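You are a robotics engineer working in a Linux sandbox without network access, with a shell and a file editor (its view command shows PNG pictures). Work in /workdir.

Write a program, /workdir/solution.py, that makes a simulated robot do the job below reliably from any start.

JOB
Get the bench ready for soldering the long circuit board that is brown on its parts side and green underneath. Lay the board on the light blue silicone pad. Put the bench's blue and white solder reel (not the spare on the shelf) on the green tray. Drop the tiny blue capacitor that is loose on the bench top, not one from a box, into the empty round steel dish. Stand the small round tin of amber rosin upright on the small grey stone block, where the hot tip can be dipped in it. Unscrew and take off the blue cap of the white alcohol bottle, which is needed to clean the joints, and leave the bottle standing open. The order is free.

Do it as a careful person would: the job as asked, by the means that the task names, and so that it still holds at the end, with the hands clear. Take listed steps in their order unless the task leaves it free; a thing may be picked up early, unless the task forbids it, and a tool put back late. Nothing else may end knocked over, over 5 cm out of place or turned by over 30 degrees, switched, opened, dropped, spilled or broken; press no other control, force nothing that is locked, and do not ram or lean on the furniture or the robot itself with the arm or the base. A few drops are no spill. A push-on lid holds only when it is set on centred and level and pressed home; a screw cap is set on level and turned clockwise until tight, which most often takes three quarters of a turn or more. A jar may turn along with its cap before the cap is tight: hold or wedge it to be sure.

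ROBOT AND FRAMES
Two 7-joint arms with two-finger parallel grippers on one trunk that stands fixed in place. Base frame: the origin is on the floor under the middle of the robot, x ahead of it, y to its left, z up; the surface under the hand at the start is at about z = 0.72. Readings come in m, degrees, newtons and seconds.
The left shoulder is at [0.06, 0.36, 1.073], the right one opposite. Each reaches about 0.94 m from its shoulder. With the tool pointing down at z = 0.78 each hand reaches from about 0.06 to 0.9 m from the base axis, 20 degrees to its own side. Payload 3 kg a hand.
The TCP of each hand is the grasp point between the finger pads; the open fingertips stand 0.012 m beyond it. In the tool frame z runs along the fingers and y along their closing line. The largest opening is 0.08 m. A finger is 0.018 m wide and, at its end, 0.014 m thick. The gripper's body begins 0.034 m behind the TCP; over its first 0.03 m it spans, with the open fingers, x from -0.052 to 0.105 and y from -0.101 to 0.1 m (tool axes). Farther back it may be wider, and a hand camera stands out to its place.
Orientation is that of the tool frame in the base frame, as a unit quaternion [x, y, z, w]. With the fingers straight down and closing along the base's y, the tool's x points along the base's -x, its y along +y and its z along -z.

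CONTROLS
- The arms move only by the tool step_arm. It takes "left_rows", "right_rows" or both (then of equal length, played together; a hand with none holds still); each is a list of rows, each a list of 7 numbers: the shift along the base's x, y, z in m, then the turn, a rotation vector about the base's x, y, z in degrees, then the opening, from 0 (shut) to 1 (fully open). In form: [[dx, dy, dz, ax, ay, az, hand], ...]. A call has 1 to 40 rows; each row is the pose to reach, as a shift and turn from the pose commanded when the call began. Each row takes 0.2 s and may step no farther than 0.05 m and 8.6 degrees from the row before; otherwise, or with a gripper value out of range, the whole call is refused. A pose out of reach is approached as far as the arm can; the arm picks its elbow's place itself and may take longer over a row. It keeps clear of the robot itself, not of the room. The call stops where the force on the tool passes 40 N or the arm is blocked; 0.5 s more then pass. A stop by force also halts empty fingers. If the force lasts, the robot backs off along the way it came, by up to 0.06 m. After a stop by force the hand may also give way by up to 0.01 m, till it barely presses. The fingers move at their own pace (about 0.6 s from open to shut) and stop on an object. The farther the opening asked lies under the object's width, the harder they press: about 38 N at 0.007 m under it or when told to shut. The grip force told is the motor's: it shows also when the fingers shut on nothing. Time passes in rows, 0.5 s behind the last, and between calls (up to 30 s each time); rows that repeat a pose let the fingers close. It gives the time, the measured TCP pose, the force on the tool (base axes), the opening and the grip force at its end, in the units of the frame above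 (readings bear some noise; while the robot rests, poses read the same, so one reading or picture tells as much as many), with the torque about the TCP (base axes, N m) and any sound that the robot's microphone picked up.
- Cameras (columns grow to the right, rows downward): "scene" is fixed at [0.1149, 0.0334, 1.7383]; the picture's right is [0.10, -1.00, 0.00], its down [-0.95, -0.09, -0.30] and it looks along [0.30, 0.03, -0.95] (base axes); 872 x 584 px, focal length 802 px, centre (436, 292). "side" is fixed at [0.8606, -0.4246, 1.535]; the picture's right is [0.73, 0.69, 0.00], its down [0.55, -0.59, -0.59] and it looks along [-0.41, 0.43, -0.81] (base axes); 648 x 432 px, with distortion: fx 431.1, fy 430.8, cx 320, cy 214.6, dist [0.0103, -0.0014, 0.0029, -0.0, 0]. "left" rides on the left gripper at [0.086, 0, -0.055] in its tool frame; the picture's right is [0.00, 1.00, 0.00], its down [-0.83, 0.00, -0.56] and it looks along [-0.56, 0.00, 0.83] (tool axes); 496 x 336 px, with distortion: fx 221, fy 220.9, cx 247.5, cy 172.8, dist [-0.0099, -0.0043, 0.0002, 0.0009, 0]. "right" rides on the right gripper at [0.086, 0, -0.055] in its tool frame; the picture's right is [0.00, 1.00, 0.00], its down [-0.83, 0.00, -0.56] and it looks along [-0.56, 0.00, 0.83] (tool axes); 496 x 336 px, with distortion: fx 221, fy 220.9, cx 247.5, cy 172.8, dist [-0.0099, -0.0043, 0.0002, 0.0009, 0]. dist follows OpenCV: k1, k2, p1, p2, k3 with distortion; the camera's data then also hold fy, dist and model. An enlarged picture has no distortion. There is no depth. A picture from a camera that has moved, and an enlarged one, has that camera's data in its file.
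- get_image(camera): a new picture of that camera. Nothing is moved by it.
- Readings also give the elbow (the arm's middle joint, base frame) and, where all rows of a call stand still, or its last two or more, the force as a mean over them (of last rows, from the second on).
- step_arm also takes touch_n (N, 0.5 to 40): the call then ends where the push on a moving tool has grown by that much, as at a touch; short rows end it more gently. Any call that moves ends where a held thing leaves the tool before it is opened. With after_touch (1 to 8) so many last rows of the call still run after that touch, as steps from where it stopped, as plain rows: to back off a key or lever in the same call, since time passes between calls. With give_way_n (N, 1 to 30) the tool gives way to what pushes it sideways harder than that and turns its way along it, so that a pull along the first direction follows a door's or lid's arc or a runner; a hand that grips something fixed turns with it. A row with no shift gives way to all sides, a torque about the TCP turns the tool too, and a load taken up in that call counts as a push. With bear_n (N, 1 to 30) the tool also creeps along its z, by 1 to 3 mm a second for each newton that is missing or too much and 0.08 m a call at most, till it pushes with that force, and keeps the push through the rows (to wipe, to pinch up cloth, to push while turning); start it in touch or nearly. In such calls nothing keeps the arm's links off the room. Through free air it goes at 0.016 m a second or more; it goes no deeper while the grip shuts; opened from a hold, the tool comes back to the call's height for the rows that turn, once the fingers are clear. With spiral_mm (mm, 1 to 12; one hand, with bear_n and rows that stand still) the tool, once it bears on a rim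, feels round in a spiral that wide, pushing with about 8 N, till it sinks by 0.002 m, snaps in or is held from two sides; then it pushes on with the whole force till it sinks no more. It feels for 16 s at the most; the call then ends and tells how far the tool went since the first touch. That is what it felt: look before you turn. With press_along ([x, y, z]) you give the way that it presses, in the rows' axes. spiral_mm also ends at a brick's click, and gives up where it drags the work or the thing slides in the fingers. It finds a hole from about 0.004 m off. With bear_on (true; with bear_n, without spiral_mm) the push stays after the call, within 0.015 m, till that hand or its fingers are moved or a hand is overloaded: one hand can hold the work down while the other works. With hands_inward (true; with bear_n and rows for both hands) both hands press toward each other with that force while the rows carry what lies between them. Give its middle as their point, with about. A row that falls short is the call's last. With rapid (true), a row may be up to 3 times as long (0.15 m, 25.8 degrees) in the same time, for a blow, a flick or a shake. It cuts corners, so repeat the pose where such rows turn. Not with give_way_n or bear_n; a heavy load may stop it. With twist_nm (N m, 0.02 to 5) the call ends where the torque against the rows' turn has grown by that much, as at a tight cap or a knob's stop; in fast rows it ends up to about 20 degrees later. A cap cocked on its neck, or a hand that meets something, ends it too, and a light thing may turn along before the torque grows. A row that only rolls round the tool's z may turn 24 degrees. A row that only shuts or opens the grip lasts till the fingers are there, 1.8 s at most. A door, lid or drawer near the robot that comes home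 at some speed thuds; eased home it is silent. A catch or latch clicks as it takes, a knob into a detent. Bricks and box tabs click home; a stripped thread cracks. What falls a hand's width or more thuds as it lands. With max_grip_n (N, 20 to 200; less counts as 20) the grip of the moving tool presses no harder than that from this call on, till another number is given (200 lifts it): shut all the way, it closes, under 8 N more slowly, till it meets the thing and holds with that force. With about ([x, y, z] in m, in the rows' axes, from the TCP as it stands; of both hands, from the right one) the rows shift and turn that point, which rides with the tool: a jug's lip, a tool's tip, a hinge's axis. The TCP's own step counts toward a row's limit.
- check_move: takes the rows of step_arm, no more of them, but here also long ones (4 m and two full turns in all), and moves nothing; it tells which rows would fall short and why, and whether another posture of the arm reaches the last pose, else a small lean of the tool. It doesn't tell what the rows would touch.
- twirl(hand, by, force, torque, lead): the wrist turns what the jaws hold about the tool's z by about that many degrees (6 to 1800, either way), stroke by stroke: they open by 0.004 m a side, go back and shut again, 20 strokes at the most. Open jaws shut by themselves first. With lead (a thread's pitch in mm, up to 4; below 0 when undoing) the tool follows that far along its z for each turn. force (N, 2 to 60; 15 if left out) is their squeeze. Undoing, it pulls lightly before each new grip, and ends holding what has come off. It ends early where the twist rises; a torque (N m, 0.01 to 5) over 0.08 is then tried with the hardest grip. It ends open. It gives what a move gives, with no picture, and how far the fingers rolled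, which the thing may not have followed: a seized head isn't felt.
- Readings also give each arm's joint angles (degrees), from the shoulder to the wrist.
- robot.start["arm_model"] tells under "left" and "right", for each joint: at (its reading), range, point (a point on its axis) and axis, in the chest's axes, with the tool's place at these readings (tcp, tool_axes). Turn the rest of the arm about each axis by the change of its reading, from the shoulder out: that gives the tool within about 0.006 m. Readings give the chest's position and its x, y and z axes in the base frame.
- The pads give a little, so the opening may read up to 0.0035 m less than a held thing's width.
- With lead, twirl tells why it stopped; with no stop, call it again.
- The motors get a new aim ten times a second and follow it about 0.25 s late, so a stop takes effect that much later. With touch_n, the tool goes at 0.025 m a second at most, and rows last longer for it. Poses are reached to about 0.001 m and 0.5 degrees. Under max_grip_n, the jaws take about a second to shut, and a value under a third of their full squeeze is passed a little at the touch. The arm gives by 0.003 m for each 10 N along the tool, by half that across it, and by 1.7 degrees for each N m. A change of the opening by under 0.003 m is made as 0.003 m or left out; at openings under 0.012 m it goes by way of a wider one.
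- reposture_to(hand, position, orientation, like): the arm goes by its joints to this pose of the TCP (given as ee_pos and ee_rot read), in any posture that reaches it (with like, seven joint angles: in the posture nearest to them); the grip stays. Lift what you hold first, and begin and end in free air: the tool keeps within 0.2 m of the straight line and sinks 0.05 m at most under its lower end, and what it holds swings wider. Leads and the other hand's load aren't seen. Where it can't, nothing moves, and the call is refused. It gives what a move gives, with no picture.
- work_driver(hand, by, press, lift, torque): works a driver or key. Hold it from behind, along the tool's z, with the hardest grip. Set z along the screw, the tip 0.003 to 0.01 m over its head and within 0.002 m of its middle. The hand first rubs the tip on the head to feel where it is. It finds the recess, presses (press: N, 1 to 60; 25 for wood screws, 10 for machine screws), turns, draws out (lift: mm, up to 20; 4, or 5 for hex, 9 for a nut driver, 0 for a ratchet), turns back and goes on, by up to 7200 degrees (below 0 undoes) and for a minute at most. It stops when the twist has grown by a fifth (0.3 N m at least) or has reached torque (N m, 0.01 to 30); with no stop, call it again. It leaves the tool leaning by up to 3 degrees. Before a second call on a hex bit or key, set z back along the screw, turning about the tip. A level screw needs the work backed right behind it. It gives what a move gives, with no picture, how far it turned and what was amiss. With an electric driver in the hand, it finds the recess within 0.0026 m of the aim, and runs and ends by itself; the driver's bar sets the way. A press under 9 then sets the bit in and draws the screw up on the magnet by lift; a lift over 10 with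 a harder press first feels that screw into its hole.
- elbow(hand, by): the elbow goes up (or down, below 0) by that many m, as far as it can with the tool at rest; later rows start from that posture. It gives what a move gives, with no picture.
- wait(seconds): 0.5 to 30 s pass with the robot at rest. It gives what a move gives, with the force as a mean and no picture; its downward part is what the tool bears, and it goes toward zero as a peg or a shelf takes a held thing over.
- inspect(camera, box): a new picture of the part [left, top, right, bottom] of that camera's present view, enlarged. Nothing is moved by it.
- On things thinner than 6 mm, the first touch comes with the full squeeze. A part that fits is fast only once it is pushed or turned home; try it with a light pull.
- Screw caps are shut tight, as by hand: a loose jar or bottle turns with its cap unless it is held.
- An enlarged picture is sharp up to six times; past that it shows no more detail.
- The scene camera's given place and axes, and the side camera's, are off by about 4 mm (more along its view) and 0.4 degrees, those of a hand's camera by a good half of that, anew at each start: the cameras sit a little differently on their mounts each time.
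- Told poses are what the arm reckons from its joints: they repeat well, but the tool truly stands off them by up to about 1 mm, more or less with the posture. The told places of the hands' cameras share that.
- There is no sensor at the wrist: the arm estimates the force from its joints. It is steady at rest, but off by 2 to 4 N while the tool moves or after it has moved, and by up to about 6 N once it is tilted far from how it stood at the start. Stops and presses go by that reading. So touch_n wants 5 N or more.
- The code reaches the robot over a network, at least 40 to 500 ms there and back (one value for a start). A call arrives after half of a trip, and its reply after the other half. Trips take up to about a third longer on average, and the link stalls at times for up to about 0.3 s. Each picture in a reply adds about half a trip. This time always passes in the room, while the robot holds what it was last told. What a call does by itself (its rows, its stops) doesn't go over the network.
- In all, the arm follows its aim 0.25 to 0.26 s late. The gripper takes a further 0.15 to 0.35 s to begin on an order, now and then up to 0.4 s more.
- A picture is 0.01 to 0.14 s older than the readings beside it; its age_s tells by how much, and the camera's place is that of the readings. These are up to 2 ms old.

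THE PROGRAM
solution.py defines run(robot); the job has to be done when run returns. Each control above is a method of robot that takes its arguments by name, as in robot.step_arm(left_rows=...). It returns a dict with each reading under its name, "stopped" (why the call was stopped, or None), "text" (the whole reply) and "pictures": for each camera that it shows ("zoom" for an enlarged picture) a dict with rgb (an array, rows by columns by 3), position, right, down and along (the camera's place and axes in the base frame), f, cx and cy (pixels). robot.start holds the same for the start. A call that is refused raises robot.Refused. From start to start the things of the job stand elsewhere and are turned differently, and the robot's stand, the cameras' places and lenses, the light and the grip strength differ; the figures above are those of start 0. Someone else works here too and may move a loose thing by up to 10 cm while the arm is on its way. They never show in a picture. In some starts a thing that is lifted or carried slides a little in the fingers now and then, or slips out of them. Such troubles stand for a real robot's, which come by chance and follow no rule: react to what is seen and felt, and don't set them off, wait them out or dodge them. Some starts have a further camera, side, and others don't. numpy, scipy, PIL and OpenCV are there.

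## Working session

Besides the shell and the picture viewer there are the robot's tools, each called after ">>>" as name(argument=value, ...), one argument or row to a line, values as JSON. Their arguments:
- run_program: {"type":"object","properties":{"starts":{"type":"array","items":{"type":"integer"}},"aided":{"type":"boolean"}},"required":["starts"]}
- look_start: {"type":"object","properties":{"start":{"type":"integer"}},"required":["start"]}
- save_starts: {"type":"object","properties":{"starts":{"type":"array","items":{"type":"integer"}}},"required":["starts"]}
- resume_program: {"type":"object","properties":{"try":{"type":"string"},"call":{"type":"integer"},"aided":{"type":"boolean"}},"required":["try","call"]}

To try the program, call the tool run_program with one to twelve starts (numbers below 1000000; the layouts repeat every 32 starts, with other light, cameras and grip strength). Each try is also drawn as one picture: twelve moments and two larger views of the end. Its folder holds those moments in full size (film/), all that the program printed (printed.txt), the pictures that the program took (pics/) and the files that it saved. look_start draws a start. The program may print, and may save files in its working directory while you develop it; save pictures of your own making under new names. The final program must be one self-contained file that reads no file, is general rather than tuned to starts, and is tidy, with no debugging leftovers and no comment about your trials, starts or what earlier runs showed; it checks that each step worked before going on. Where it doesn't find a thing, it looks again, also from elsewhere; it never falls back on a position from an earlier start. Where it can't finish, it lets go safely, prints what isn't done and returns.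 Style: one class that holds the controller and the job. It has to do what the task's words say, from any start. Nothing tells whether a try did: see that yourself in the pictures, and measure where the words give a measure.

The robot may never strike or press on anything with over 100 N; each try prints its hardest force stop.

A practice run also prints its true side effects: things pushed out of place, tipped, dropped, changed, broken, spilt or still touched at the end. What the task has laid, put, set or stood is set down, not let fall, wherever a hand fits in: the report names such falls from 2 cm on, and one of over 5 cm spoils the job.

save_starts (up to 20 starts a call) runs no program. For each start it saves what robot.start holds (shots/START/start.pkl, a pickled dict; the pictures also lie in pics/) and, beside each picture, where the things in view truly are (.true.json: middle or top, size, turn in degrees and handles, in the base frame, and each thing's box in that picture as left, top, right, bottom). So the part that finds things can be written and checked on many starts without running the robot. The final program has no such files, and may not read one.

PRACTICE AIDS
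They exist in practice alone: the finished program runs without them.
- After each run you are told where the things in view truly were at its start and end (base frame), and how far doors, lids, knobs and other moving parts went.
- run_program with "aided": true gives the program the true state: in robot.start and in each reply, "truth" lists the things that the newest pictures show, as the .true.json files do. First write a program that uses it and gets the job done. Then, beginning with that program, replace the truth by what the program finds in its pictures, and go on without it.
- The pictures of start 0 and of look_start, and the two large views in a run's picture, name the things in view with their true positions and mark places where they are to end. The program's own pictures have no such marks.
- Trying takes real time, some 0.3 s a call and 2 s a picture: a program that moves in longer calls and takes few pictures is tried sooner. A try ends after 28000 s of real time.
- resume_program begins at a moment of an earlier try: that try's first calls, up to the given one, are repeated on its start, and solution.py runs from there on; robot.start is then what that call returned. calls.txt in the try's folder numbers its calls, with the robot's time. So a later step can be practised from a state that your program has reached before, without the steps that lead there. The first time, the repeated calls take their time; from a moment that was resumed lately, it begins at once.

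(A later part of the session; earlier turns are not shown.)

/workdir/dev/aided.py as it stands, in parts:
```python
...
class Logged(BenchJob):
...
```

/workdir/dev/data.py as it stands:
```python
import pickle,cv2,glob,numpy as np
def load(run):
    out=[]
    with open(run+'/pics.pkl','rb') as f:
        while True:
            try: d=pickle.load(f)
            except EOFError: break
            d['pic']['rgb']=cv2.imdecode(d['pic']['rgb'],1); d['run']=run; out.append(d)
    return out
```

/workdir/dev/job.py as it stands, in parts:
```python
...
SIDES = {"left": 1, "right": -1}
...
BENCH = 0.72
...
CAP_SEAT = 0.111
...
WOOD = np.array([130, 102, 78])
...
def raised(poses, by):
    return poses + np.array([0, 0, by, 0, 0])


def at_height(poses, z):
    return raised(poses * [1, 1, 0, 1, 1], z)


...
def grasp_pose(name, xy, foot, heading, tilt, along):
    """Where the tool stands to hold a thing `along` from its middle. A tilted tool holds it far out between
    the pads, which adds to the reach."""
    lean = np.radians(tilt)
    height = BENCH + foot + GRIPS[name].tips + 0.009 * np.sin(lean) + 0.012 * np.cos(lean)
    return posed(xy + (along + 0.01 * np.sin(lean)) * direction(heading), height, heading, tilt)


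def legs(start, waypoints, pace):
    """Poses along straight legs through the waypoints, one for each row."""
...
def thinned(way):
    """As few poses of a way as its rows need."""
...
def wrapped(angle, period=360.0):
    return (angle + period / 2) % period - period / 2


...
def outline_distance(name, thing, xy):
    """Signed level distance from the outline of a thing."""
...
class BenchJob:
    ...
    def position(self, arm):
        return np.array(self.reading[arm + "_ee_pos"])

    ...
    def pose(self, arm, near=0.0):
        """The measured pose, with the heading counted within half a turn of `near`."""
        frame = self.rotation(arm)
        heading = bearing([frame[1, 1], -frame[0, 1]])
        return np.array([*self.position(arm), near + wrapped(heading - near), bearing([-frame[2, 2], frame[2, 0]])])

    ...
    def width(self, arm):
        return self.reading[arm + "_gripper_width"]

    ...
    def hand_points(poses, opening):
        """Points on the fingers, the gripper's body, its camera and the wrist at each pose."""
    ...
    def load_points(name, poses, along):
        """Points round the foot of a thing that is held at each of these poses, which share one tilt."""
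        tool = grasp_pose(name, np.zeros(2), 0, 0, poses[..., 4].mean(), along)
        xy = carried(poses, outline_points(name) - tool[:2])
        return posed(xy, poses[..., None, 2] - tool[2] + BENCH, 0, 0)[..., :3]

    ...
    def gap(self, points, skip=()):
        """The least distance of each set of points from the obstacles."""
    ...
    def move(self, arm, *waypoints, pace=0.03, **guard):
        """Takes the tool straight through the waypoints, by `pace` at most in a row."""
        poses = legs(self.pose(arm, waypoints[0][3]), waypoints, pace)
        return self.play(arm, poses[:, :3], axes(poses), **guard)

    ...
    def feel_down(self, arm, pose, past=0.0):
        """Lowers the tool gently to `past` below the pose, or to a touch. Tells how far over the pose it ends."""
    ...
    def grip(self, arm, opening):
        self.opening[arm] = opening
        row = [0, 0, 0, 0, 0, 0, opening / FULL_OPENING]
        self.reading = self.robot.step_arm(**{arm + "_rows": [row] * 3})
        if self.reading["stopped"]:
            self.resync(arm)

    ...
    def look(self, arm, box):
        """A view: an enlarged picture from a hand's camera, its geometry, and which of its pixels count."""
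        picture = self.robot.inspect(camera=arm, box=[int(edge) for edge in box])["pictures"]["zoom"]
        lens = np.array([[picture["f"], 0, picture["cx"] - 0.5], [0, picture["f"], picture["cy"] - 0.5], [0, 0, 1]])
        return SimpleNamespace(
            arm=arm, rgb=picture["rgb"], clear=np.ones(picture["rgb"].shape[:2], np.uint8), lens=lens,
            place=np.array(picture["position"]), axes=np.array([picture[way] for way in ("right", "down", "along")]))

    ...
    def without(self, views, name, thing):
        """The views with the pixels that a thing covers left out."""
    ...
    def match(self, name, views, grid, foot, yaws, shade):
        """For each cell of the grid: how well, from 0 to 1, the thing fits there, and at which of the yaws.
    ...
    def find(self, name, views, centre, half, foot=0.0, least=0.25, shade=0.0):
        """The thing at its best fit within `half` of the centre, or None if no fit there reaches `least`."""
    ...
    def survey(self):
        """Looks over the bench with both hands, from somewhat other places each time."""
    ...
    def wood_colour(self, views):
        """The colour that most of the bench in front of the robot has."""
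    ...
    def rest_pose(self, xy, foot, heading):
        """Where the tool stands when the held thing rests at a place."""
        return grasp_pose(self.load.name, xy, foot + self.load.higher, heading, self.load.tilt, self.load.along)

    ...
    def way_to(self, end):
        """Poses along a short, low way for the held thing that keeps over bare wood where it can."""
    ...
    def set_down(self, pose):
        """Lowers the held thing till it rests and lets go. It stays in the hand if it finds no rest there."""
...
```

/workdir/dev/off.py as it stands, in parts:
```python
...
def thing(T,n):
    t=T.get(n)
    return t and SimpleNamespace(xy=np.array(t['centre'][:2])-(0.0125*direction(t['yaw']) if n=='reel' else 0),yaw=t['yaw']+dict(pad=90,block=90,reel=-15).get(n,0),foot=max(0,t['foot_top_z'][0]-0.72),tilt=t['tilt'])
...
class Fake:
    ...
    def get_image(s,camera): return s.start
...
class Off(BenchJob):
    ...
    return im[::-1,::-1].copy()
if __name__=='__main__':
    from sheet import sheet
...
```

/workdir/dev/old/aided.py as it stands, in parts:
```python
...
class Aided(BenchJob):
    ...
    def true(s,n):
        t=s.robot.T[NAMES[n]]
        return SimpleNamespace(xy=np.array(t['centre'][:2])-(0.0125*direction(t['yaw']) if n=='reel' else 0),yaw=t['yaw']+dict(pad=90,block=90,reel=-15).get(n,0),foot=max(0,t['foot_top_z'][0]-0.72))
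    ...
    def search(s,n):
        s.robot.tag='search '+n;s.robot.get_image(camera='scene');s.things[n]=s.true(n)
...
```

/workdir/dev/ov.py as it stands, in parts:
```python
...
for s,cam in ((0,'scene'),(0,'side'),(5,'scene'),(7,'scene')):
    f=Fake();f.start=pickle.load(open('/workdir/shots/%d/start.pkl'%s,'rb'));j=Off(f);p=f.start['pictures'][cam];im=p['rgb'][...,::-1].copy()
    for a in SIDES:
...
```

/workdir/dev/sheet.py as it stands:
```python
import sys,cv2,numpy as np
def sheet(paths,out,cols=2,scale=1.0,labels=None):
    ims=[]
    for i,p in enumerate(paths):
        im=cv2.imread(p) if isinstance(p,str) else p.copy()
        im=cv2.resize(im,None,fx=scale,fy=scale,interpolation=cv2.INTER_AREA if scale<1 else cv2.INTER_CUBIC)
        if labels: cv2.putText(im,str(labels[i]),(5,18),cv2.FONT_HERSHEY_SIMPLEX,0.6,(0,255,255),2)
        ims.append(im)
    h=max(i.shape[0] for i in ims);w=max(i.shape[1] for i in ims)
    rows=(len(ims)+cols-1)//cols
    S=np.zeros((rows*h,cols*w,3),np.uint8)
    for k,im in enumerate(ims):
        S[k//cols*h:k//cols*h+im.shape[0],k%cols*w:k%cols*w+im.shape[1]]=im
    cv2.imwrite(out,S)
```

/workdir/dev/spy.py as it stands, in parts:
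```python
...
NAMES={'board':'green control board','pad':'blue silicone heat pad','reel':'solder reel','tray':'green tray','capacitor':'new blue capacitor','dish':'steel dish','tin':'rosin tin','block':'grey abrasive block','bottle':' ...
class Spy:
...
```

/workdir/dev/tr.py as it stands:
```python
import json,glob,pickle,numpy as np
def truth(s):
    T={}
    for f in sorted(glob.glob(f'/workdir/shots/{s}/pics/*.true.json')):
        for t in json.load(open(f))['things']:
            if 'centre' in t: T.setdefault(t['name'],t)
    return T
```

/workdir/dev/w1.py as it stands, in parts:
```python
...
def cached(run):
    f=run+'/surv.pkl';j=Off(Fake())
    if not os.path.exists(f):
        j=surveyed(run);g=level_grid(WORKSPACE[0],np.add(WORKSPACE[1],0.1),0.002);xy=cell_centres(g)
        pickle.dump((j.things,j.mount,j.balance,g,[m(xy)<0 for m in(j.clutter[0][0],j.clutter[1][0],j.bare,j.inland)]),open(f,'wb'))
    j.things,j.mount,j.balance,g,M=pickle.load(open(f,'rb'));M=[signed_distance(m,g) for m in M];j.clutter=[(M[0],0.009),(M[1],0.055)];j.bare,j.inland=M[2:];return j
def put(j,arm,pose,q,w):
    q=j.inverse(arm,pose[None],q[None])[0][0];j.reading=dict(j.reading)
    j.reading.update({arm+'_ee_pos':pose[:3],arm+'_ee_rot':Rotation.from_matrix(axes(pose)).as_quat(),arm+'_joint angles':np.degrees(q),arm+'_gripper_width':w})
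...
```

```bash
cd /workdir && for r in runs/01[016]*; do echo "$r $(grep 'PLAN boar' $r/log.txt | cut -c14-40 | tr '\n' ';') tilts: $(grep '\* green control' $r/log.txt | awk '{print $NF}' | tr '\n' ' ') | $(grep 'CONFIRM board\|CONFIRM pad' $r/log.txt | awk '{print substr($3,1,1) $5}' | tr '\n' ' ')"; done | cut -c6-230
```

```text
010_start102 r t0 a0.00 214>202 m-0.2; tilts: 0 0 0 0 0  | b0.70/1.9 b0.55/1.9 p0.85/0.6 b0.58/2.1 
010_start108 l t0 a0.04 265>283 m-2.8; tilts: 1 1 0 0 0  | b0.53/1.0 b0.47/8.4 p0.80/1.9 b0.55/0.3 
010_start113 r t0 a0.00 88>-5 m-0.4; tilts: 0 0 0 0 0  | b0.63/1.6 b0.33/1.4 p0.92/3.3 b0.73/2.4 
010_start5 r t0 a0.04 94>99 m-1.9; tilts: 0 0 0 0 0  | b0.55/1.5 b0.39/1.5 p0.70/1.8 b0.52/1.1 
011_start106 r t0 a0.00 102>26 m-1.0; tilts: 0 0 0 0 0 0 0  | b0.70/1.5 b0.39/1.5 p0.88/2.9 b0.78/1.3 
011_start110 r t0 a0.00 95>3 m-1.1; tilts: 0 1 0 0 0 0  | b0.68/1.4 b0.49/0.7 p0.92/1.8 b0.77/0.9 
011_start112 r t0 a0.02 57>159 m-1.5;l t0 a0.00 237>309 m-2.4; tilts: 0 0 0 0 0  | b0.56/1.0 CFalse b0.72/1.2 b0.65/1.2 p0.78/3.1 b0.72/0.9 
011_start114 r t0 a0.00 92>158 m-2.0;l t0 a0.00 272>338 m-2.1;l t0 a0.00 305>158 m-2.1;r t0 a0.00 48>-21 m-2.4; tilts: 0 0 0 0 0 0 11 0 0 0 0 0 0  | b0.73/1.3 b0.59/1.5 b0.75/1.3 b0.65/1.4 b0.78/0.9 b0.68/0.9 b0.68/1.5 b0.56/
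011_start115 r t0 a0.00 180>161 m-1.7; tilts: 0 0 0 0 0  | b0.55/2.0 b0.52/1.6 p0.78/1.6 b0.46/1.6 
011_start116 r t0 a0.06 24>-35 m-2.1; tilts: 0 2 2 4 4 1  | b0.43/1.8 b0.36/4.9 p0.47/2.5 b0.50/0.6 
011_start117 r t0 a0.00 81>99 m-1.0; tilts: 0 0 0 0 0  | b0.76/0.4 b0.49/0.4 p0.88/2.1 b0.72/1.5 
011_start118 l t0 a0.00 43>10 m-0.9; tilts: 0 0 0 0 0  | b0.72/0.5 b0.63/1.1 p0.90/2.4 b0.69/0.8 
011_start119 r t0 a0.00 194>96 m-1.5; tilts: 0 0 0 0 0  | b0.58/1.6 b0.52/0.7 p0.87/2.1 b0.67/3.0 
011_start120 r t0 a0.00 168>65 m-1.6;l t0 a0.02 253>245 m-1.1; tilts: 0 0 0 0 0 0 0  | b0.57/1.6 b0.46/1.6 b0.59/0.7 b0.53/0.7 p0.90/1.8 b0.60/0.5 
016_start132 l t0 a0.00 26>-30 m-1.9; tilts: 0 0 1 1 0  | b0.74/2.8 b0.66/2.8 p0.88/0.1 b0.73/1.6 
016_start139 l t0 a0.00 297>265 m-0.7; tilts: 1 1 1 0  | b0.76/1.3 b0.65/1.3 p0.80/0.9 b0.78/0.9 
016_start143 l t0 a0.00 309>281 m-0.4; tilts: 0 0 0 0  | b0.72/0.3 b0.66/0.3 p0.90/3.2 b0.77/0.5 
016_start153 l t0 a0.00 303>328 m-0.5; tilts: 0 0 0 0  | b0.76/1.0 b0.73/1.0 p0.83/3.4 b0.72/1.7 
016_start154 l t0 a0.02 195>254 m-2.0; tilts: 0 1 0  | b0.48/0.7 b0.42/19.9 b0.60/0.3 
016_start155 l t0 a0.04 259>170 m-1.8; tilts: 0 7 7 8 4 0  | b0.46/2.4 b0.44/7.2 p0.58/2.1 b0.32/2.6 
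016_start156 r t0 a-0.02 62>-11 m-1.5; tilts: 0 0 0 0  | b0.77/0.8 b0.66/0.8 p0.82/1.0 b0.79/0.5 
016_start157 l t0 a0.00 271>206 m-0.8; tilts: 0 0 0 0 0  | b0.68/1.6 b0.69/1.6 p0.73/4.2 b0.66/0.4 
016_start158 l t0 a0.00 242>176 m-0.6; tilts: 0 0 0 0  | b0.70/1.5 b0.66/1.5 p0.86/0.6 b0.45/1.5 
016_start159 r t0 a0.02 184>97 m-1.4; tilts: 0 0 0 0  | b0.32/1.0 b0.42/19.5 p0.73/2.6 b0.60/1.7 
```

```bash
cd /workdir/dev && cat > un.py <<'E'
"""pictures of a run of the plain program"""
from off import *
import json
def pics(run):
    out=[]
    for f in sorted(glob.glob(run+'/pics/*_zoom.json')):
        p=json.load(open(f));p['rgb']=cv2.imread(f[:-4]+'png')[...,::-1].copy();out.append(dict(pic=p,n=int(os.path.basename(f)[:3])))
    return out
def first(run):
    D=pics(run);j=Off(Fake())
    for i,d in enumerate(D[:16]): d['cam']='left' if i<8 else 'right'
    j.robot.q=D[:16];j.survey();j.D={d['n']:d for d in D};return j
def view(j,n,arm):
    d=j.D[n];d['cam']=arm;j.robot.q=[d];return j.look(arm,[0]*4)
if __name__=='__main__':
    j=first('../runs/015_start139');print({n:(t.xy.round(3),round(t.yaw)) for n,t in j.things.items()})
    for n,name in((67,'board'),(70,'board'),(77,'pad')):
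        print(n,j.find(name,[view(j,n,'left')],j.things[name].xy,0.025,0,least=0.12,shade=0.33))
E
python un.py; cut -d' ' -f4 ../runs/015_start137/calls.txt | cut -c1 | tr -d '\n'
```

```text
{'cap': (array([0.539, 0.032]), 0), 'bottle': (array([0.539, 0.032]), 0), 'pad': (array([ 0.426, -0.116]), 85), 'board': (array([0.424, 0.125]), 117), 'tray': (array([ 0.473, -0.283]), 7), 'reel': (array([ 0.52 , -0.137]), -11), 'block': (array([ 0.91 , -0.094]), 84), 'tin': (array([ 0.807, -0.224]), 0), 'dish': (array([0.469, 0.291]), 0), 'capacitor': (array([0.339, 0.147]), 0)}
67 namespace(xy=array([0.423125  , 0.12395833]), yaw=np.float64(117.43217929295487), foot=0, fit=np.float64(0.74648118019104))
70 namespace(xy=array([0.42416667, 0.12291667]), yaw=np.float64(117.43217929295487), foot=0, fit=np.float64(0.6606537103652954))
77 namespace(xy=array([ 0.42495833, -0.11754167]), yaw=np.float64(85.32351379881733), foot=0, fit=np.float64(0.8087103962898254))
ggrriiriiriiriirriiriiriiriirssisissssissssssisrssisissssissssssisrssisisriiriiriiriirriiriiriiriirssisisssssisssssssisrssisissssissssssisrsisrsississsssssssssssssssssssssssssssrsssssssriiriiriiriirriiriiriiriir
```

```bash
cd /workdir/dev && sed -n 48,70p ../runs/015_start139/calls.txt | tr '\n' ';'; for n in 077 089; do cat ../runs/015_start139/pics/${n}_zoom.json; echo; done; cat > e6.py <<'E'
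from aided import *
def run(robot):
    j=Logged(Spy(robot));p=j.pose('left',265);print(p,j.width('left'))
    j.load=SimpleNamespace(name='board',arm='left',tilt=0,along=0,heading=p[3],higher=0);j.opening['left']=0
    j.set_down(j.rest_pose(np.array([ 0.42495833, -0.11754167]),0.008,265.3235))
E
./use e6
```

```text
48 102.2 s step_arm;49 105.7 s reposture_to;50 107.7 s step_arm;51 110.3 s step_arm;52 110.8 s inspect;53 114.6 s step_arm;54 115.0 s inspect;55 119.8 s step_arm;56 121.7 s step_arm;57 123.7 s step_arm;58 128.6 s step_arm;59 128.9 s inspect;60 131.8 s step_arm;61 133.0 s step_arm;62 135.7 s step_arm;63 137.2 s step_arm;64 139.0 s wait;65 140.2 s step_arm;66 142.3 s step_arm;67 144.1 s step_arm;68 145.6 s step_arm;69 145.9 s inspect;70 151.6 s step_arm;{"position": [0.5272, -0.0379, 0.8234], "right": [0.9968, -0.0803, -0.0015], "down": [-0.0654, -0.8216, 0.5664], "along": [-0.0467, -0.5644, -0.8241], "f": 272.7, "cx": 323.4, "cy": 129.3, "age_s": 0.038}
{"position": [0.4302, -0.0315, 0.8789], "right": [0.9967, -0.0809, 0.0053], "down": [-0.0699, -0.8243, 0.5619], "along": [-0.0411, -0.5604, -0.8272], "f": 233.2, "cx": 248.9, "cy": 184.1, "age_s": 0.052}
```

>>> resume_program(
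  try="015_start139",
  call=60,
  aided=true,
)

```text
start 139: the program ran to its end; ended at 144 s after 9 calls; force stops 0; side effects: none; picture: runs/018_start139/film.png
truly, at the start (base frame, m): green control board middle [0.425, 0.125, 0.728], turned -62.0 degrees; blue silicone heat pad middle [0.427, -0.118, 0.724], turned 176.0 degrees; solder reel middle [0.531, -0.14, 0.73], turned -15.0 degrees; green tray top [0.474, -0.283, 0.722], turned 7.0 degrees; steel dish middle [0.47, 0.291, 0.736], turned -153.0 degrees; rosin tin middle [0.809, -0.225, 0.732], turned -155.0 degrees; grey abrasive block middle [0.912, -0.094, 0.727], turned -7.0 degrees; alcohol bottle middle [0.54, 0.032, 0.781], turned -17.0 degrees; gun trigger middle [0.688, 0.221, 0.746], slid to -0.0 (shut 0.0, open 0.005); red test probe middle [0.632, 0.314, 0.725], turned -92.0 degrees; black test probe middle [0.612, 0.332, 0.725], turned -99.0 degrees; alcohol bottle cap middle [0.54, 0.032, 0.838], turned -17.0 degrees; soldering gun middle [0.7, 0.211, 0.746], turned 85.0 degrees; blue screwdriver middle [0.854, 0.249, 0.726], turned 0.0 degrees; soldering gun cord middle [0.706, -0.295, 0.725]; green tray middle [0.474, -0.283, 0.727], turned 7.0 degrees
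truly, at the end (base frame, m): green control board middle [0.44, -0.12, 0.736], turned -94.0 degrees; blue silicone heat pad middle [0.427, -0.118, 0.724], turned 176.0 degrees; solder reel middle [0.483, -0.289, 0.732], turned -34.0 degrees; green tray top [0.474, -0.283, 0.722], turned 7.0 degrees; steel dish middle [0.47, 0.291, 0.736], turned -153.0 degrees; rosin tin middle [0.809, -0.225, 0.732], turned -155.0 degrees; grey abrasive block middle [0.912, -0.094, 0.727], turned -7.0 degrees; alcohol bottle middle [0.54, 0.032, 0.781], turned -17.0 degrees; bulged capacitor middle [0.431, -0.155, 0.736], turned -94.0 degrees; green tray middle [0.474, -0.283, 0.727], turned 7.0 degrees; alcohol bottle cap middle [0.54, 0.032, 0.838], turned -17.0 degrees; soldering gun cord middle [0.706, -0.295, 0.725]; soldering gun middle [0.7, 0.211, 0.746], turned 85.0 degrees; gun trigger middle [0.688, 0.221, 0.746], slid to -0.0 (shut 0.0, open 0.005)
truly, parts that move: gun trigger slides from 0 (shut) to 5 (open) mm: -0 at the start, -0 to -0 on the way, -0 at the end; long-nose pliers handle turns from 0 (shut) to 38 (open) degrees: -0 at the start, -0 to -0 on the way, -0 at the end; right crocodile clip turns from 0 (shut) to 24 (open) degrees: -0 at the start, -0 to -0 on the way, -0 at the end; right clip arm turns from 0 (shut) to 60 (open) degrees: -0 at the start, -0 to -0 on the way, -0 at the end; tweezers leg turns from 0 (shut) to 3 (open) degrees: -0 at the start, -0 to -0 on the way, -0 at the end
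[ 4.25400000e-01 -1.17400000e-01  7.53500000e-01  2.65379952e+02
 -3.23864359e-01] 0.0488
```

```bash
cd /workdir && cp dev/job.py solution.py; cut -c1-200 runs/018_start139/log.txt
```

```text
1 get_image left  taken
2 get_image right  taken
3 134 step l 2 [0.4252, -0.1175, 0.7532] F [2.6, 2.3, -1.1] w 0.0488 42 q 45 40 7 113 -11 28 -35
4 136 step l 11 [0.4249, -0.118, 0.7424] F [1.8, 2.0, 1.8] w 0.024 0 q 45 41 7 112 -11 27 -35 stopped in row 7 (left hand): the held thing left the tool; the commanded pose is now the measured one
      * green control board [0.434, -0.119, 0.736] -95.0 0
5 137 step l 6 [0.4251, -0.1185, 0.7425] F [1.9, 1.1, -1.8] w 0.0053 42 q 45 41 7 112 -11 27 -34 TOUCH row 3 
      * green control board [0.44, -0.12, 0.736] -94.0 0
6 139 wait r 0 [0.3301, -0.5999, 1.1003] F [1.1, -0.6, -1.4] w 0.08 0 q -42 -35 1 148 1 67 -42
7 140 step l 2 [0.4252, -0.1186, 0.7434] F [2.1, 1.0, -1.5] w 0.0053 42 q 45 41 7 112 -11 27 -34
8 143 step l 3 [0.4247, -0.1183, 0.7433] F [1.4, 2.6, -0.7] w 0.0597 0 q 45 41 7 113 -11 27 -34
9 144 step l 4 [0.4245, -0.1169, 0.7803] F [0.9, 1.1, -1.8] w 0.0597 0 q 44 36 8 115 -10 30 -35
```

```bash
cd /workdir && python - <<'E'
import glob,re
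for r in sorted(glob.glob('runs/0*/log.txt')):
    L=open(r).read().split('\n');w0=0
    steps=[(i,l) for i,l in enumerate(L) if re.match(r'\d+ \d+ step',l)]
    for k,(i,l) in enumerate(steps):
        w=float(re.search(r' w ([-\d.]+)',l).group(1))
        if 0.0605<w0<0.0635 and 0.047<w<0.0505:
            z=re.search(r'\[(.*?)\] F \[(.*?)\] w \S+ (\d+)',l);z0=re.search(r'\[(.*?)\] F \[(.*?)\]',steps[k-1][1])
            out=''
            for m,(ii,ll) in enumerate(steps[k+1:k+9]):
                if 'left the tool' in ll: out='SLIP +%d '%(m+1)+re.search(r'\[(.*?)\]',ll).group(1)+' '+re.search(r'row \d+',ll).group(0)+'/'+ll.split()[4];break
                if float(re.search(r' w ([-\d.]+)',ll).group(1))>0.055: break
            print(r[5:17],l.split()[3],z0.group(1).split()[-1],z.group(1).split()[-1],'F',z.group(2).split()[-1],w,z.group(3),out)
        w0=w
E
python - <<'E'
import json
T=json.load(open('/workdir/shots/5/pics/000_scene.true.json')) if __import__('os').path.exists('/workdir/shots/5/pics/000_scene.true.json') else None
T=T if isinstance(T,list) else T.get('things',T)
print([t for t in T if 'board' in str(t.get('name'))])
E
```

```text
010_start102 r 0.7327 0.7327 F 0.0 0.0489 34 
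010_start108 l 0.7325 0.7325 F -0.6 0.049 39 
010_start113 r 0.7321 0.7323 F -1.3 0.0488 44 
010_start5/l r 0.7329 0.7329 F -0.7 0.0486 40 
011_start106 r 0.7323 0.7323 F 1.2 0.0488 38 
011_start110 r 0.7323 0.7323 F 0.6 0.0488 42 
011_start112 l 0.7324 0.7324 F 2.5 0.0488 40 
011_start114 r 0.7326 0.7326 F 0.3 0.0486 44 SLIP +1 0.3776, 0.0907, 0.762 row 5/5
011_start114 l 0.7324 0.7323 F 2.5 0.0486 44 SLIP +2 0.4241, 0.0063, 0.7868 row 9/14
011_start114 l 0.7325 0.7325 F 0.5 0.0486 44 SLIP +3 0.4526, -0.0385, 0.888 row 4/11
011_start114 r 0.7322 0.7322 F 2.0 0.0486 44 
011_start115 r 0.733 0.733 F 3.2 0.0486 43 
011_start116 r 0.7327 0.7327 F 0.7 0.0488 32 
011_start117 r 0.7325 0.7325 F 1.9 0.0487 42 
011_start118 l 0.7322 0.7323 F 2.4 0.0486 41 
011_start119 r 0.7322 0.7322 F 2.0 0.0487 43 
011_start120 r 0.732 0.732 F 1.6 0.0486 38 SLIP +2 0.3975, -0.0142, 0.7885 row 17/18
011_start120 l 0.7321 0.7321 F 0.7 0.0486 38 
012_start102 r 0.7325 0.7325 F 0.1 0.0489 35 
012_start110 r 0.732 0.732 F 1.4 0.0488 42 
012_start117 r 0.7327 0.7327 F 2.5 0.0487 42 
012_start118 l 0.7321 0.7322 F 1.6 0.0486 41 
014_start118 l 0.7325 0.7325 F 0.2 0.049 41 
016_start132 l 0.7324 0.7324 F 1.2 0.0489 36 
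016_start139 l 0.7326 0.7326 F -2.0 0.0488 42 
016_start143 l 0.7325 0.7325 F -0.5 0.0486 42 
016_start153 l 0.733 0.733 F 0.2 0.0488 36 
016_start154 l 0.7328 0.7328 F 1.3 0.0488 43 
016_start155 l 0.7321 0.7322 F 0.4 0.0487 43 
016_start156 r 0.7326 0.7326 F -0.8 0.0488 43 
016_start157 l 0.7326 0.7326 F 1.1 0.0486 35 
016_start158 l 0.7329 0.7332 F -0.5 0.0487 42 
016_start159 r 0.7327 0.7327 F -0.9 0.0486 43 
[{'name': 'green control board', 'centre': [0.468, 0.202, 0.728], 'size': [0.176, 0.05, 0.016], 'yaw': -85.0, 'tilt': 0, 'foot_top_z': [0.72, 0.736], 'box': [437, 294, 532, 330]}]
```

```bash
cd /workdir/dev && cat > e6.py <<'E'
from aided import *
def run(robot):
    j=Logged(Spy(robot));a='left';p=j.pose(a,270);j.opening[a]=0.062
    pose=at_height(p,0.732)
    for h in (-0.002,0.0005,0.001,0.0015,0.002,0.0025,0.003):
        j.move(a,raised(pose,0.008),pace=0.01);j.move(a,raised(pose,h),pace=0.002)
        j.grip(a,0);z=j.position(a)[2];w=j.width(a);F=j.reading['left_contact_force'];st=j.reading['stopped']
        if w>0.045:
            j.move(a,raised(pose,0.012),pace=0.004);w1=j.width(a)
            j.move(a,raised(pose,0.012)+[0.03,0,0,8,0],raised(pose,0.012));w2=j.width(a);T=j.robot.T[NAMES['board']]
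            j.feel_down(a,pose,past=0.004);print(h,z,F,st,w,w1,w2,T['tilt'],j.position(a)[2],j.width(a),(j.reading['stopped'] or '')[30:75])
        else: print(h,z,F,st,w,'no hold');break
        j.move(a,raised(j.pose(a,270),0.0012));j.grip(a,0.062)
E
./use e6
```

```text
(no output)
```

>>> resume_program(
  try="016_start157",
  call=54,
  aided=true,
)

```text
start 157: the program ran to its end; ended at 165 s after 38 calls; force stops 0; side effects: control board is still touched; picture: runs/019_start157/film.png
truly, at the start (base frame, m): green control board middle [0.577, 0.222, 0.728], turned 91.0 degrees; blue silicone heat pad middle [0.421, 0.146, 0.724], turned 117.0 degrees; solder reel middle [0.429, -0.098, 0.73], turned -165.0 degrees; green tray top [0.454, -0.309, 0.722], turned -6.0 degrees; new blue capacitor middle [0.525, -0.013, 0.726], turned 110.0 degrees; steel dish middle [0.489, 0.327, 0.736], turned -167.0 degrees; rosin tin middle [0.597, -0.011, 0.732], turned 70.0 degrees; grey abrasive block middle [0.761, -0.33, 0.727], turned 129.0 degrees; alcohol bottle middle [0.541, -0.157, 0.781], turned 142.0 degrees; alcohol bottle cap middle [0.541, -0.157, 0.838], turned 142.0 degrees; bulged capacitor middle [0.583, 0.258, 0.728], turned 91.0 degrees; gun trigger middle [0.772, 0.136, 0.746], slid to -0.0 (shut 0.0, open 0.005); black test probe middle [0.722, 0.261, 0.725], turned -112.0 degrees; red test probe middle [0.738, 0.239, 0.725], turned -105.0 degrees; soldering gun cord middle [0.678, -0.371, 0.725]; soldering gun middle [0.782, 0.124, 0.746], turned 73.0 degrees
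truly, at the end (base frame, m): green control board middle [0.565, 0.222, 0.728], turned 88.0 degrees; blue silicone heat pad middle [0.421, 0.146, 0.724], turned 117.0 degrees; solder reel middle [0.429, -0.098, 0.73], turned -165.0 degrees; green tray top [0.454, -0.309, 0.722], turned -6.0 degrees; new blue capacitor middle [0.525, -0.013, 0.726], turned 110.0 degrees; steel dish middle [0.489, 0.327, 0.736], turned -167.0 degrees; rosin tin middle [0.761, -0.331, 0.746], turned 41.0 degrees; grey abrasive block middle [0.762, -0.33, 0.727], turned 129.0 degrees; alcohol bottle middle [0.541, -0.157, 0.781], turned 142.0 degrees; bulged capacitor middle [0.572, 0.258, 0.728], turned 88.0 degrees; black test probe middle [0.722, 0.261, 0.725], turned -112.0 degrees; red test probe middle [0.738, 0.239, 0.725], turned -105.0 degrees; gun trigger middle [0.772, 0.136, 0.746], slid to -0.0 (shut 0.0, open 0.005); soldering gun middle [0.782, 0.124, 0.746], turned 73.0 degrees; blue screwdriver middle [0.94, 0.128, 0.726], turned -12.0 degrees; long-nose pliers handle middle [0.931, 0.087, 0.725], turned to -0.0 degrees (shut 0.0, open 38.0)
truly, parts that move: gun trigger slides from 0 (shut) to 5 (open) mm: -0 at the start, -0 to -0 on the way, -0 at the end; tweezers leg turns from 0 (shut) to 3 (open) degrees: -0 at the start, -0 to -0 on the way, -0 at the end; red socket switch turns from -12 (shut) to 12 (open) degrees: 12 at the start, 12 to 12 on the way, 12 at the end; long-nose pliers handle turns from 0 (shut) to 38 (open) degrees: -0 at the start, -0 to -0 on the way, -0 at the end
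-0.002 0.7324 [-2.9, 1.3, 6.9] None 0.0486 0.0486 0.0486 0 0.7326 0.0486 the force on the tool changed by as much as w
0.0005 0.7327 [-1.2, 0.8, 1.0] None 0.0486 0.0486 0.0486 0 0.7324 0.0486 the force on the tool changed by as much as w
0.001 0.7329 [-1.0, -0.3, 1.2] None 0.0486 0.0486 0.0486 0 0.7327 0.0486 the force on the tool changed by as much as w
0.0015 0.7335 [-2.0, 0.0, 1.7] None 0.0486 0.0291 0.0051 0 0.7399 0.0051 the force on the tool changed by as much as w
0.002 0.7347 [-0.6, -0.2, 4.0] None 0.0054 no hold
```

```bash
cd /workdir/dev && cat > e6.py <<'E'
from aided import *
def run(robot):
    j=Logged(Spy(robot));a='left';j.opening[a]=0.062
    def truth():
        j.robot.get_image(camera=a);return j.robot.T[NAMES['board']]
    for force,h,along in ((200,-0.003,0),(20,-0.003,0),(200,0.0004,0),(20,0.0004,0),(20,0.0009,0),(200,-0.003,0.05),(20,-0.003,0.05),(200,0,0.05)):
        T=truth();hd=270+wrapped(T['yaw']-270,180)
        pose=grasp_pose('board',np.array(T['centre'][:2]),0,hd,0,along)
        j.move(a,raised(pose,0.025),raised(pose,0.008),pace=0.01,max_grip_n=force);j.move(a,raised(pose,0.0004+h),pace=0.002)
        j.grip(a,0);z=j.position(a)[2];w=j.width(a);F=j.reading['left_contact_force'][2];out=[]
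        up=raised(pose,0.016);j.move(a,up,pace=0.004)
        for i in range(5):
            if j.width(a)<0.045: break
            out.append(truth()['tilt'])
            j.move(a,*[up+[-0.03,0,0.03,7,0],up]*10,pace=0.045);j.reading=j.robot.wait(seconds=3)
        w2=j.width(a)
        if w2>0.045: j.move(a,raised(pose,-0.001),pace=0.002)
        print(force,h,along,'z',z,F,w,j.reading['left_finger_force'],out,w2,'down',j.position(a)[2],j.reading['left_contact_force'][2],j.width(a),(j.reading['stopped'] or '')[30:75])
        j.move(a,raised(j.pose(a,270),0.0012));j.grip(a,0.062);j.move(a,raised(pose,0.025))
E
./use e6
```

```text
(no output)
```

>>> resume_program(
  try="016_start157",
  call=54,
  aided=true,
)

```text
start 157: the program ran to its end; ended at 524 s after 178 calls; force stops 0; side effects: none; picture: runs/020_start157/film.png
truly, at the start (base frame, m): green control board middle [0.577, 0.222, 0.728], turned 91.0 degrees; blue silicone heat pad middle [0.421, 0.146, 0.724], turned 117.0 degrees; solder reel middle [0.429, -0.098, 0.73], turned -165.0 degrees; green tray top [0.454, -0.309, 0.722], turned -6.0 degrees; new blue capacitor middle [0.525, -0.013, 0.726], turned 110.0 degrees; steel dish middle [0.489, 0.327, 0.736], turned -167.0 degrees; rosin tin middle [0.597, -0.011, 0.732], turned 70.0 degrees; grey abrasive block middle [0.761, -0.33, 0.727], turned 129.0 degrees; alcohol bottle middle [0.541, -0.157, 0.781], turned 142.0 degrees; alcohol bottle cap middle [0.541, -0.157, 0.838], turned 142.0 degrees; bulged capacitor middle [0.583, 0.258, 0.728], turned 91.0 degrees; gun trigger middle [0.772, 0.136, 0.746], slid to -0.0 (shut 0.0, open 0.005); black test probe middle [0.722, 0.261, 0.725], turned -112.0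 degrees; red test probe middle [0.738, 0.239, 0.725], turned -105.0 degrees; soldering gun cord middle [0.678, -0.371, 0.725]; soldering gun middle [0.782, 0.124, 0.746], turned 73.0 degrees
truly, at the end (base frame, m): green control board middle [0.561, 0.223, 0.728], turned 91.0 degrees; blue silicone heat pad middle [0.421, 0.146, 0.724], turned 117.0 degrees; solder reel middle [0.429, -0.098, 0.73], turned -165.0 degrees; green tray top [0.454, -0.309, 0.722], turned -6.0 degrees; new blue capacitor middle [0.525, -0.013, 0.726], turned 110.0 degrees; steel dish middle [0.466, 0.336, 0.736], turned -175.0 degrees; rosin tin middle [0.761, -0.331, 0.746], turned 41.0 degrees; grey abrasive block middle [0.762, -0.33, 0.727], turned 129.0 degrees; alcohol bottle middle [0.541, -0.157, 0.781], turned 142.0 degrees; bulged capacitor middle [0.566, 0.259, 0.728], turned 91.0 degrees; black test probe middle [0.722, 0.261, 0.725], turned -112.0 degrees; red test probe middle [0.738, 0.239, 0.725], turned -105.0 degrees; gun trigger middle [0.772, 0.136, 0.746], slid to -0.0 (shut 0.0, open 0.005); soldering gun middle [0.782, 0.124, 0.746], turned 73.0 degrees; alcohol bottle cap middle [0.541, -0.157, 0.838], turned 142.0 degrees; blue screwdriver middle [0.94, 0.128, 0.726], turned -12.0 degrees
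truly, parts that move: gun trigger slides from 0 (shut) to 5 (open) mm: -0 at the start, -0 to -0 on the way, -0 at the end; long-nose pliers handle turns from 0 (shut) to 38 (open) degrees: -0 at the start, -0 to -0 on the way, -0 at the end
200 -0.003 0 z 0.7326 7.3 0.0486 35.0 [0, 0, 0, 0, 0] 0.0486 down 0.7324 5.6 0.0486 
20 -0.003 0 z 0.7325 9.2 0.049 19.9 [0, 0, 0, 0, 0] 0.049 down 0.7326 4.4 0.049 
200 0.0004 0 z 0.7333 2.3 0.0486 35.0 [0, 0, 0, 0, 0] 0.0486 down 0.733 4.7 0.0486 
20 0.0004 0 z 0.7327 2.1 0.049 20.7 [0, 0, 0, 0, 0] 0.049 down 0.7326 6.0 0.049 
20 0.0009 0 z 0.7336 3.0 0.049 0.1 [] 0.0374 down 0.7402 -2.6 0.0374 the held thing left the tool; the commanded p
200 -0.003 0.05 z 0.7326 7.9 0.0486 35.0 [0, 0, 0, 0, 0] 0.0486 down 0.7325 3.9 0.0486 
20 -0.003 0.05 z 0.7323 8.3 0.049 20.4 [0, 0, 0, 0, 0] 0.049 down 0.7326 6.9 0.049 
200 0 0.05 z 0.7326 0.9 0.0486 35.0 [0, 0, 0, 0, 0] 0.0486 down 0.7326 5.6 0.0486
```

```bash
cd /workdir && cp dev/job.py solution.py; cd dev; cat w1.py | head -40; sed -n '/PLAN boar/,/^77 /p' ../runs/016_start155/log.txt | grep step | tail -2 | cut -c1-150
```

```text
"""plans and ways offline"""
from off import *
from sheet import sheet
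def cached(run):
    f=run+'/surv.pkl';j=Off(Fake())
    if not os.path.exists(f):
        j=surveyed(run);g=level_grid(WORKSPACE[0],np.add(WORKSPACE[1],0.1),0.002);xy=cell_centres(g)
        pickle.dump((j.things,j.mount,j.balance,g,[m(xy)<0 for m in(j.clutter[0][0],j.clutter[1][0],j.bare,j.inland)]),open(f,'wb'))
    j.things,j.mount,j.balance,g,M=pickle.load(open(f,'rb'));M=[signed_distance(m,g) for m in M];j.clutter=[(M[0],0.009),(M[1],0.055)];j.bare,j.inland=M[2:];return j
def put(j,arm,pose,q,w):
    q=j.inverse(arm,pose[None],q[None])[0][0];j.reading=dict(j.reading)
    j.reading.update({arm+'_ee_pos':pose[:3],arm+'_ee_rot':Rotation.from_matrix(axes(pose)).as_quat(),arm+'_joint angles':np.degrees(q),arm+'_gripper_width':w})
if __name__=='__main__':
  ims=[]
  for run in sys.argv[1:]:
    j=cached(run);im=mapim(j);g=level_grid(WORKSPACE[0],np.add(WORKSPACE[1],0.03),0.003);out=[]
    for n,c in zip(GOALS,((0,128,255),(255,255,0),(0,255,0),(255,0,255))):
        p=j.plan_carry(n);pose=raised(j.pick_pose(p),LIFT);put(j,p.arm,pose,p.joints,2*SHAPES[n][0][-1])
        j.load=SimpleNamespace(name=n,arm=p.arm,tilt=p.tilt,along=p.along,heading=pose[3],higher=0)
        t=time.time();w=j.way_to(j.lookout(j.rest_pose(j.things[GOALS[n].name].xy,GOALS[n].rest,p.place)))
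        out.append(show(p)+' h%.0f r%d %.0fs|'%(1000*(j.load_points(n,w,p.along)[:,0,2].max()-BENCH),len(legs(pose,thinned(w),0.03)),time.time()-t))
        cv2.polylines(im,[(np.array(g.shape)-1-(w[:,:2]-g.origin)/g.cell)[:,::-1].astype('i4')],False,c,1)
    print(run[-3:],*out,show(j.plan_opening()));ims.append(im)
  sheet(ims[:16],'../view/a.png',4,0.95)
76 176 step l 5 [0.4769, 0.0598, 0.7589] F [-0.5, 2.3, -0.7] w 0.0487 43 q 35 30 1 132 -1 18 -64
77 181 step l 21 [0.6044, -0.0993, 0.7593] F [1.1, 2.2, -0.2] w 0.0487 42 q 26 56 17 83 -21 44 -138
```

```bash
cd /workdir/dev; cat > e7.py <<'E'
from w1 import *
j=cached('../runs/016_start155');pose=np.array([0.4769,0.0598,0.7589,259,0]);put(j,'left',pose,np.radians([35,30,1,132,-1,18,-64]),0.0487)
j.load=SimpleNamespace(name='board',arm='left',tilt=0,along=0.04,heading=259,higher=0)
w=j.way_to(np.array([0.3621,-0.2369,0.7701,170,0]));L=legs(pose,thinned(w),0.03)
f=j.load_points('board',L,0.04)
print(np.c_[L[:,:4],f[:,0,2]-BENCH,outline_distance('bottle',j.things['bottle'],f[...,:2]).min(1),j.gap(f,['board']),j.gap(j.hand_points(L,0.05),['board'])].round(3)[:24])
E
python e7.py
```

```text
[[  0.477   0.06    0.759 259.      0.027   0.043   0.043   0.039]
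 [  0.488   0.051   0.759 252.643   0.027   0.034   0.034   0.03 ]
 [  0.499   0.042   0.759 246.286   0.027   0.026   0.026   0.022]
 [  0.51    0.032   0.767 239.929   0.035   0.02    0.02    0.016]
 [  0.515   0.028   0.791 236.75    0.059   0.018   0.018   0.013]
 [  0.521   0.023   0.815 233.571   0.083   0.016   0.016   0.019]
 [  0.526   0.019   0.838 230.393   0.106   0.015   0.015   0.04 ]
 [  0.532   0.014   0.862 227.214   0.13    0.015   0.015   0.054]
 [  0.543   0.005   0.87  220.857   0.138   0.015   0.02    0.056]
 [  0.554  -0.004   0.862 214.5     0.13    0.017   0.018   0.058]
 [  0.56   -0.009   0.838 211.321   0.106   0.019   0.019   0.041]
 [  0.565  -0.013   0.815 208.143   0.083   0.021   0.021   0.022]
 [  0.571  -0.018   0.791 204.964   0.059   0.024   0.024   0.019]
 [  0.576  -0.022   0.767 201.786   0.035   0.027   0.026   0.022]
 [  0.587  -0.032   0.759 195.429   0.027   0.035   0.018   0.03 ]
 [  0.598  -0.041   0.759 189.071   0.027   0.043   0.019   0.029]
 [  0.609  -0.05    0.759 182.714   0.027   0.053   0.018   0.025]
 [  0.62   -0.059   0.759 176.357   0.027   0.063   0.019   0.018]
 [  0.618  -0.083   0.759 170.      0.027   0.063   0.018   0.018]
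 [  0.604  -0.099   0.759 170.      0.027   0.053   0.018   0.024]
 [  0.591  -0.114   0.759 170.      0.027   0.043   0.018   0.035]
 [  0.577  -0.129   0.759 170.      0.027   0.037   0.018   0.037]
 [  0.564  -0.144   0.765 170.      0.033   0.038   0.024   0.028]
 [  0.551  -0.16    0.768 170.      0.036   0.045   0.017   0.018]]
```

```bash
cd /workdir; for r in 010_start5:"steel dish" 011_start106:"steel dish" 011_start115:"rosin tin" 011_start112:"green control"; do echo "== $r"; dev/lg runs/${r%%:*} 130 | sed 's/ F \[.*\] w/ w/; s/ q [-0-9 ]*/ /' | grep -m1 -B5 -A1 "\* ${r##*:}"; done; grep -o "steel dish middle [^;]*;" runs/010_start5/printed.txt | head -1; python - <<'E'
import sys;sys.path.insert(0,'dev')
from tr import truth
for s,n in((5,'steel dish'),(10,'steel dish'),(19,'rosin tin'),(16,'green control board')): print(s,truth(s)[n]['centre'])
E
```

```text
== 010_start5:steel dish
## PLAN capa l t15 a0.00 0>0 m-1.5
45 88 l 6 [0.4823,-0.2136,0.9998] w 0.0238 0 
46 90 repo l 0 [0.4341,0.3325,1.0001] w 0.0238 0 
47 92 l 6 [0.434,0.3327,0.8552] w 0.0238 0 
48 94 l 5 [0.434,0.3326,0.8179] w 0.0238 0 
      * steel dish [0.472,0.414,0.736] 115.0 0
49 inspect left sight capacitor 3.58 times
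== 011_start106:steel dish
## PLAN capa r t0 a0.00 165>119 m-1.9
98 180 repo l 0 [0.3302,0.6002,1.1003] w 0.08 0 
99 185 repo r 0 [0.4035,0.1366,1.0002] w 0.0548 0 
100 186 r 6 [0.4031,0.1366,0.8546] w 0.0238 0 
101 189 r 5 [0.4027,0.1362,0.8185] w 0.0238 0 
      * steel dish [0.462,0.159,0.736] -172.0 0
102 inspect right sight capacitor 3.55 times
== 011_start115:rosin tin
28 56 r 6 [0.5741,-0.1051,0.8549] w 0.055 0 
29 58 r 5 [0.5744,-0.105,0.8213] w 0.055 0 
30 inspect right sight tin 2.35 times
## CONFIRM tin True 0.82/2.3 moved 2.6
31 62 r 7 [0.5718,-0.106,0.7664] w 0.055 0 
      * rosin tin [0.53,-0.143,0.732] -166.0 0
32 inspect right sight tin 1.67 times
== 011_start112:green control
5 [0.49, 0.358, 0.736]
10 [0.486, 0.105, 0.736]
19 [0.573, -0.104, 0.732]
16 [0.489, 0.052, 0.728]
```

```bash
cd /workdir/dev; cat > e8.py <<'E'
from off import *
from tr import truth
from spy import NAMES
from multiprocessing import Pool
def mk(p,cam):
    lens=np.array([[p["f"],0,p["cx"]-.5],[0,p["f"],p["cy"]-.5],[0,0,1]])
    return SimpleNamespace(arm=cam,rgb=p['rgb'],clear=np.ones(p['rgb'].shape[:2],np.uint8),lens=lens,place=np.array(p['position']),axes=np.array([p[w] for w in('right','down','along')]))
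def go(s):
    S=pickle.load(open('/workdir/shots/%d/start.pkl'%s,'rb'));T=truth(s%32);T={a:T.get(b) for a,b in NAMES.items()};j=Off(Fake());out=[]
    for cam in('scene','side'):
        if cam not in S['pictures']: continue
        v=mk(S['pictures'][cam],cam);j.mount[cam]=np.zeros(6);j.balance[cam]=(WOOD/j.wood_colour([v])).astype('f4')
        for n,src,foot in(('cap','bottle',CAP_SEAT),('dish','dish',0)):
            t=thing(T,src)
            if not t: continue
            a=j.find(n,[v],t.xy,0.02,foot,least=0.02);b=j.find(n,j.without([v],src,t),t.xy,0.11,foot,least=0.02)
            out.append((cam,n,a.fit if a else 0,1000*np.linalg.norm(a.xy-t.xy) if a else 0,b.fit if b else 0,1000*np.linalg.norm(b.xy-t.xy) if b else 0,s))
    return out
if __name__=='__main__':
    with Pool(2) as p: R=sum(p.map(go,range(40)),[])
    for cam,n in product(('scene','side'),('cap','dish')):
        r=np.array([x[2:] for x in R if x[:2]==(cam,n)])
        print(cam,n,len(r),'fit',np.sort(r[:,0]).round(2),'err',np.sort(r[r[:,0]>.3,1])[-4:].round(),'false',np.sort(r[r[:,3]>25,2])[-4:].round(2))
E
python e8.py
```

```text
scene cap 40 fit [0.41 0.79 0.79 0.8  0.82 0.82 0.83 0.83 0.84 0.84 0.84 0.84 0.85 0.85 0.86 0.86 0.86 0.87 0.88 0.88 0.88 0.89 0.9  0.91 0.91 0.91 0.92 0.93 0.93 0.94 0.94 0.95 0.95 0.95 0.96 0.96 0.96 0.96 0.97
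 0.97] err [10. 10. 13. 14.] false [0.13 0.14 0.15 0.16]
scene dish 40 fit [0.13 0.14 0.15 0.2  0.27 0.27 0.27 0.32 0.38 0.46 0.46 0.54 0.57 0.59 0.62 0.62 0.67 0.69 0.71 0.72 0.72 0.72 0.73 0.74 0.75 0.77 0.77 0.77 0.78 0.78 0.78 0.78 0.78 0.78 0.8  0.82 0.82 0.83 0.84
 0.86] err [11. 12. 14. 17.] false [0.16 0.16 0.18 0.23]
side cap 40 fit [0.   0.29 0.46 0.46 0.48 0.52 0.52 0.52 0.59 0.59 0.6  0.6  0.61 0.61 0.61 0.61 0.62 0.63 0.63 0.63 0.63 0.65 0.65 0.65 0.66 0.68 0.68 0.68 0.69 0.69 0.71 0.71 0.71 0.72 0.72 0.73 0.77 0.78 0.87
 0.92] err [11. 12. 15. 16.] false [0.12 0.13 0.14 0.14]
side dish 40 fit [0.12 0.15 0.2  0.25 0.26 0.26 0.29 0.31 0.34 0.39 0.4  0.4  0.41 0.42 0.43 0.47 0.49 0.5  0.5  0.51 0.52 0.57 0.59 0.65 0.68 0.69 0.7  0.73 0.74 0.75 0.75 0.77 0.78 0.78 0.83 0.83 0.83 0.84 0.85
 0.87] err [10. 11. 12. 17.] false [0.15 0.15 0.16 0.16]
```

View /workdir/shots/5/pics/000_scene.png

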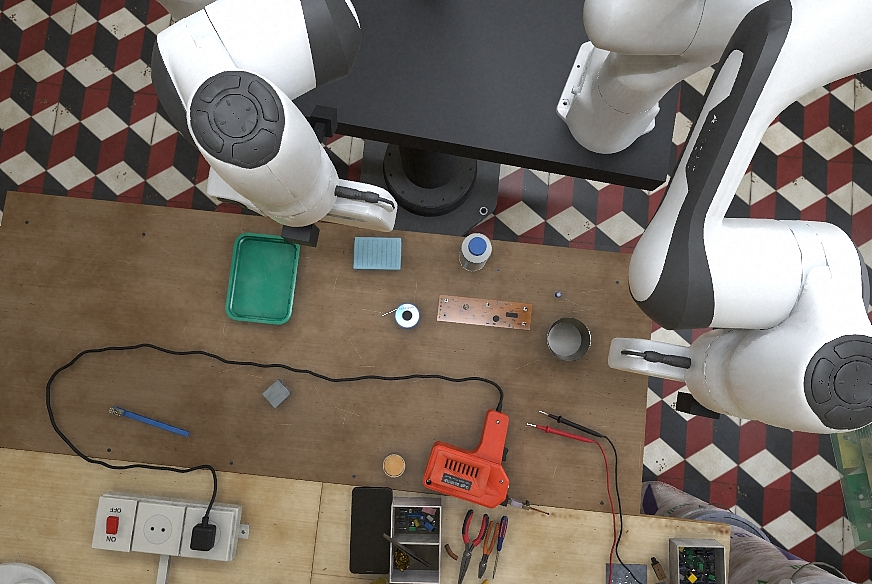

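```bash
cd /workdir/dev; cat > e9.py <<'E'
from w1 import *
from e8 import mk
import json
R=[]
for run in sorted(glob.glob('../runs/01[012]*')):
    j=cached(run)
    for a in SIDES:
        p=json.load(open(run+'/pics/000_%s.json'%a));p['rgb']=cv2.imread(run+'/pics/000_%s.png'%a)[...,::-1]
        R.append(np.log(WOOD/j.wood_colour([mk(p,a)])/j.balance[a]))
R=np.array(R);print('bright',np.sort(R[:,0]).round(2)[[0,1,18,-2,-1]],'r-b',np.sort(R[:,0]-R[:,2]).round(2)[[0,1,18,-2,-1]],'g',np.sort(R[:,1]-R[:,::2].mean(1)).round(3)[[0,1,18,-2,-1]])
E
python e9.py
```

```text
bright [-0.11 -0.11  0.02  0.16  0.16] r-b [-0.08 -0.08 -0.04 -0.    0.  ] g [-0.017 -0.014 -0.006  0.014  0.019]
```

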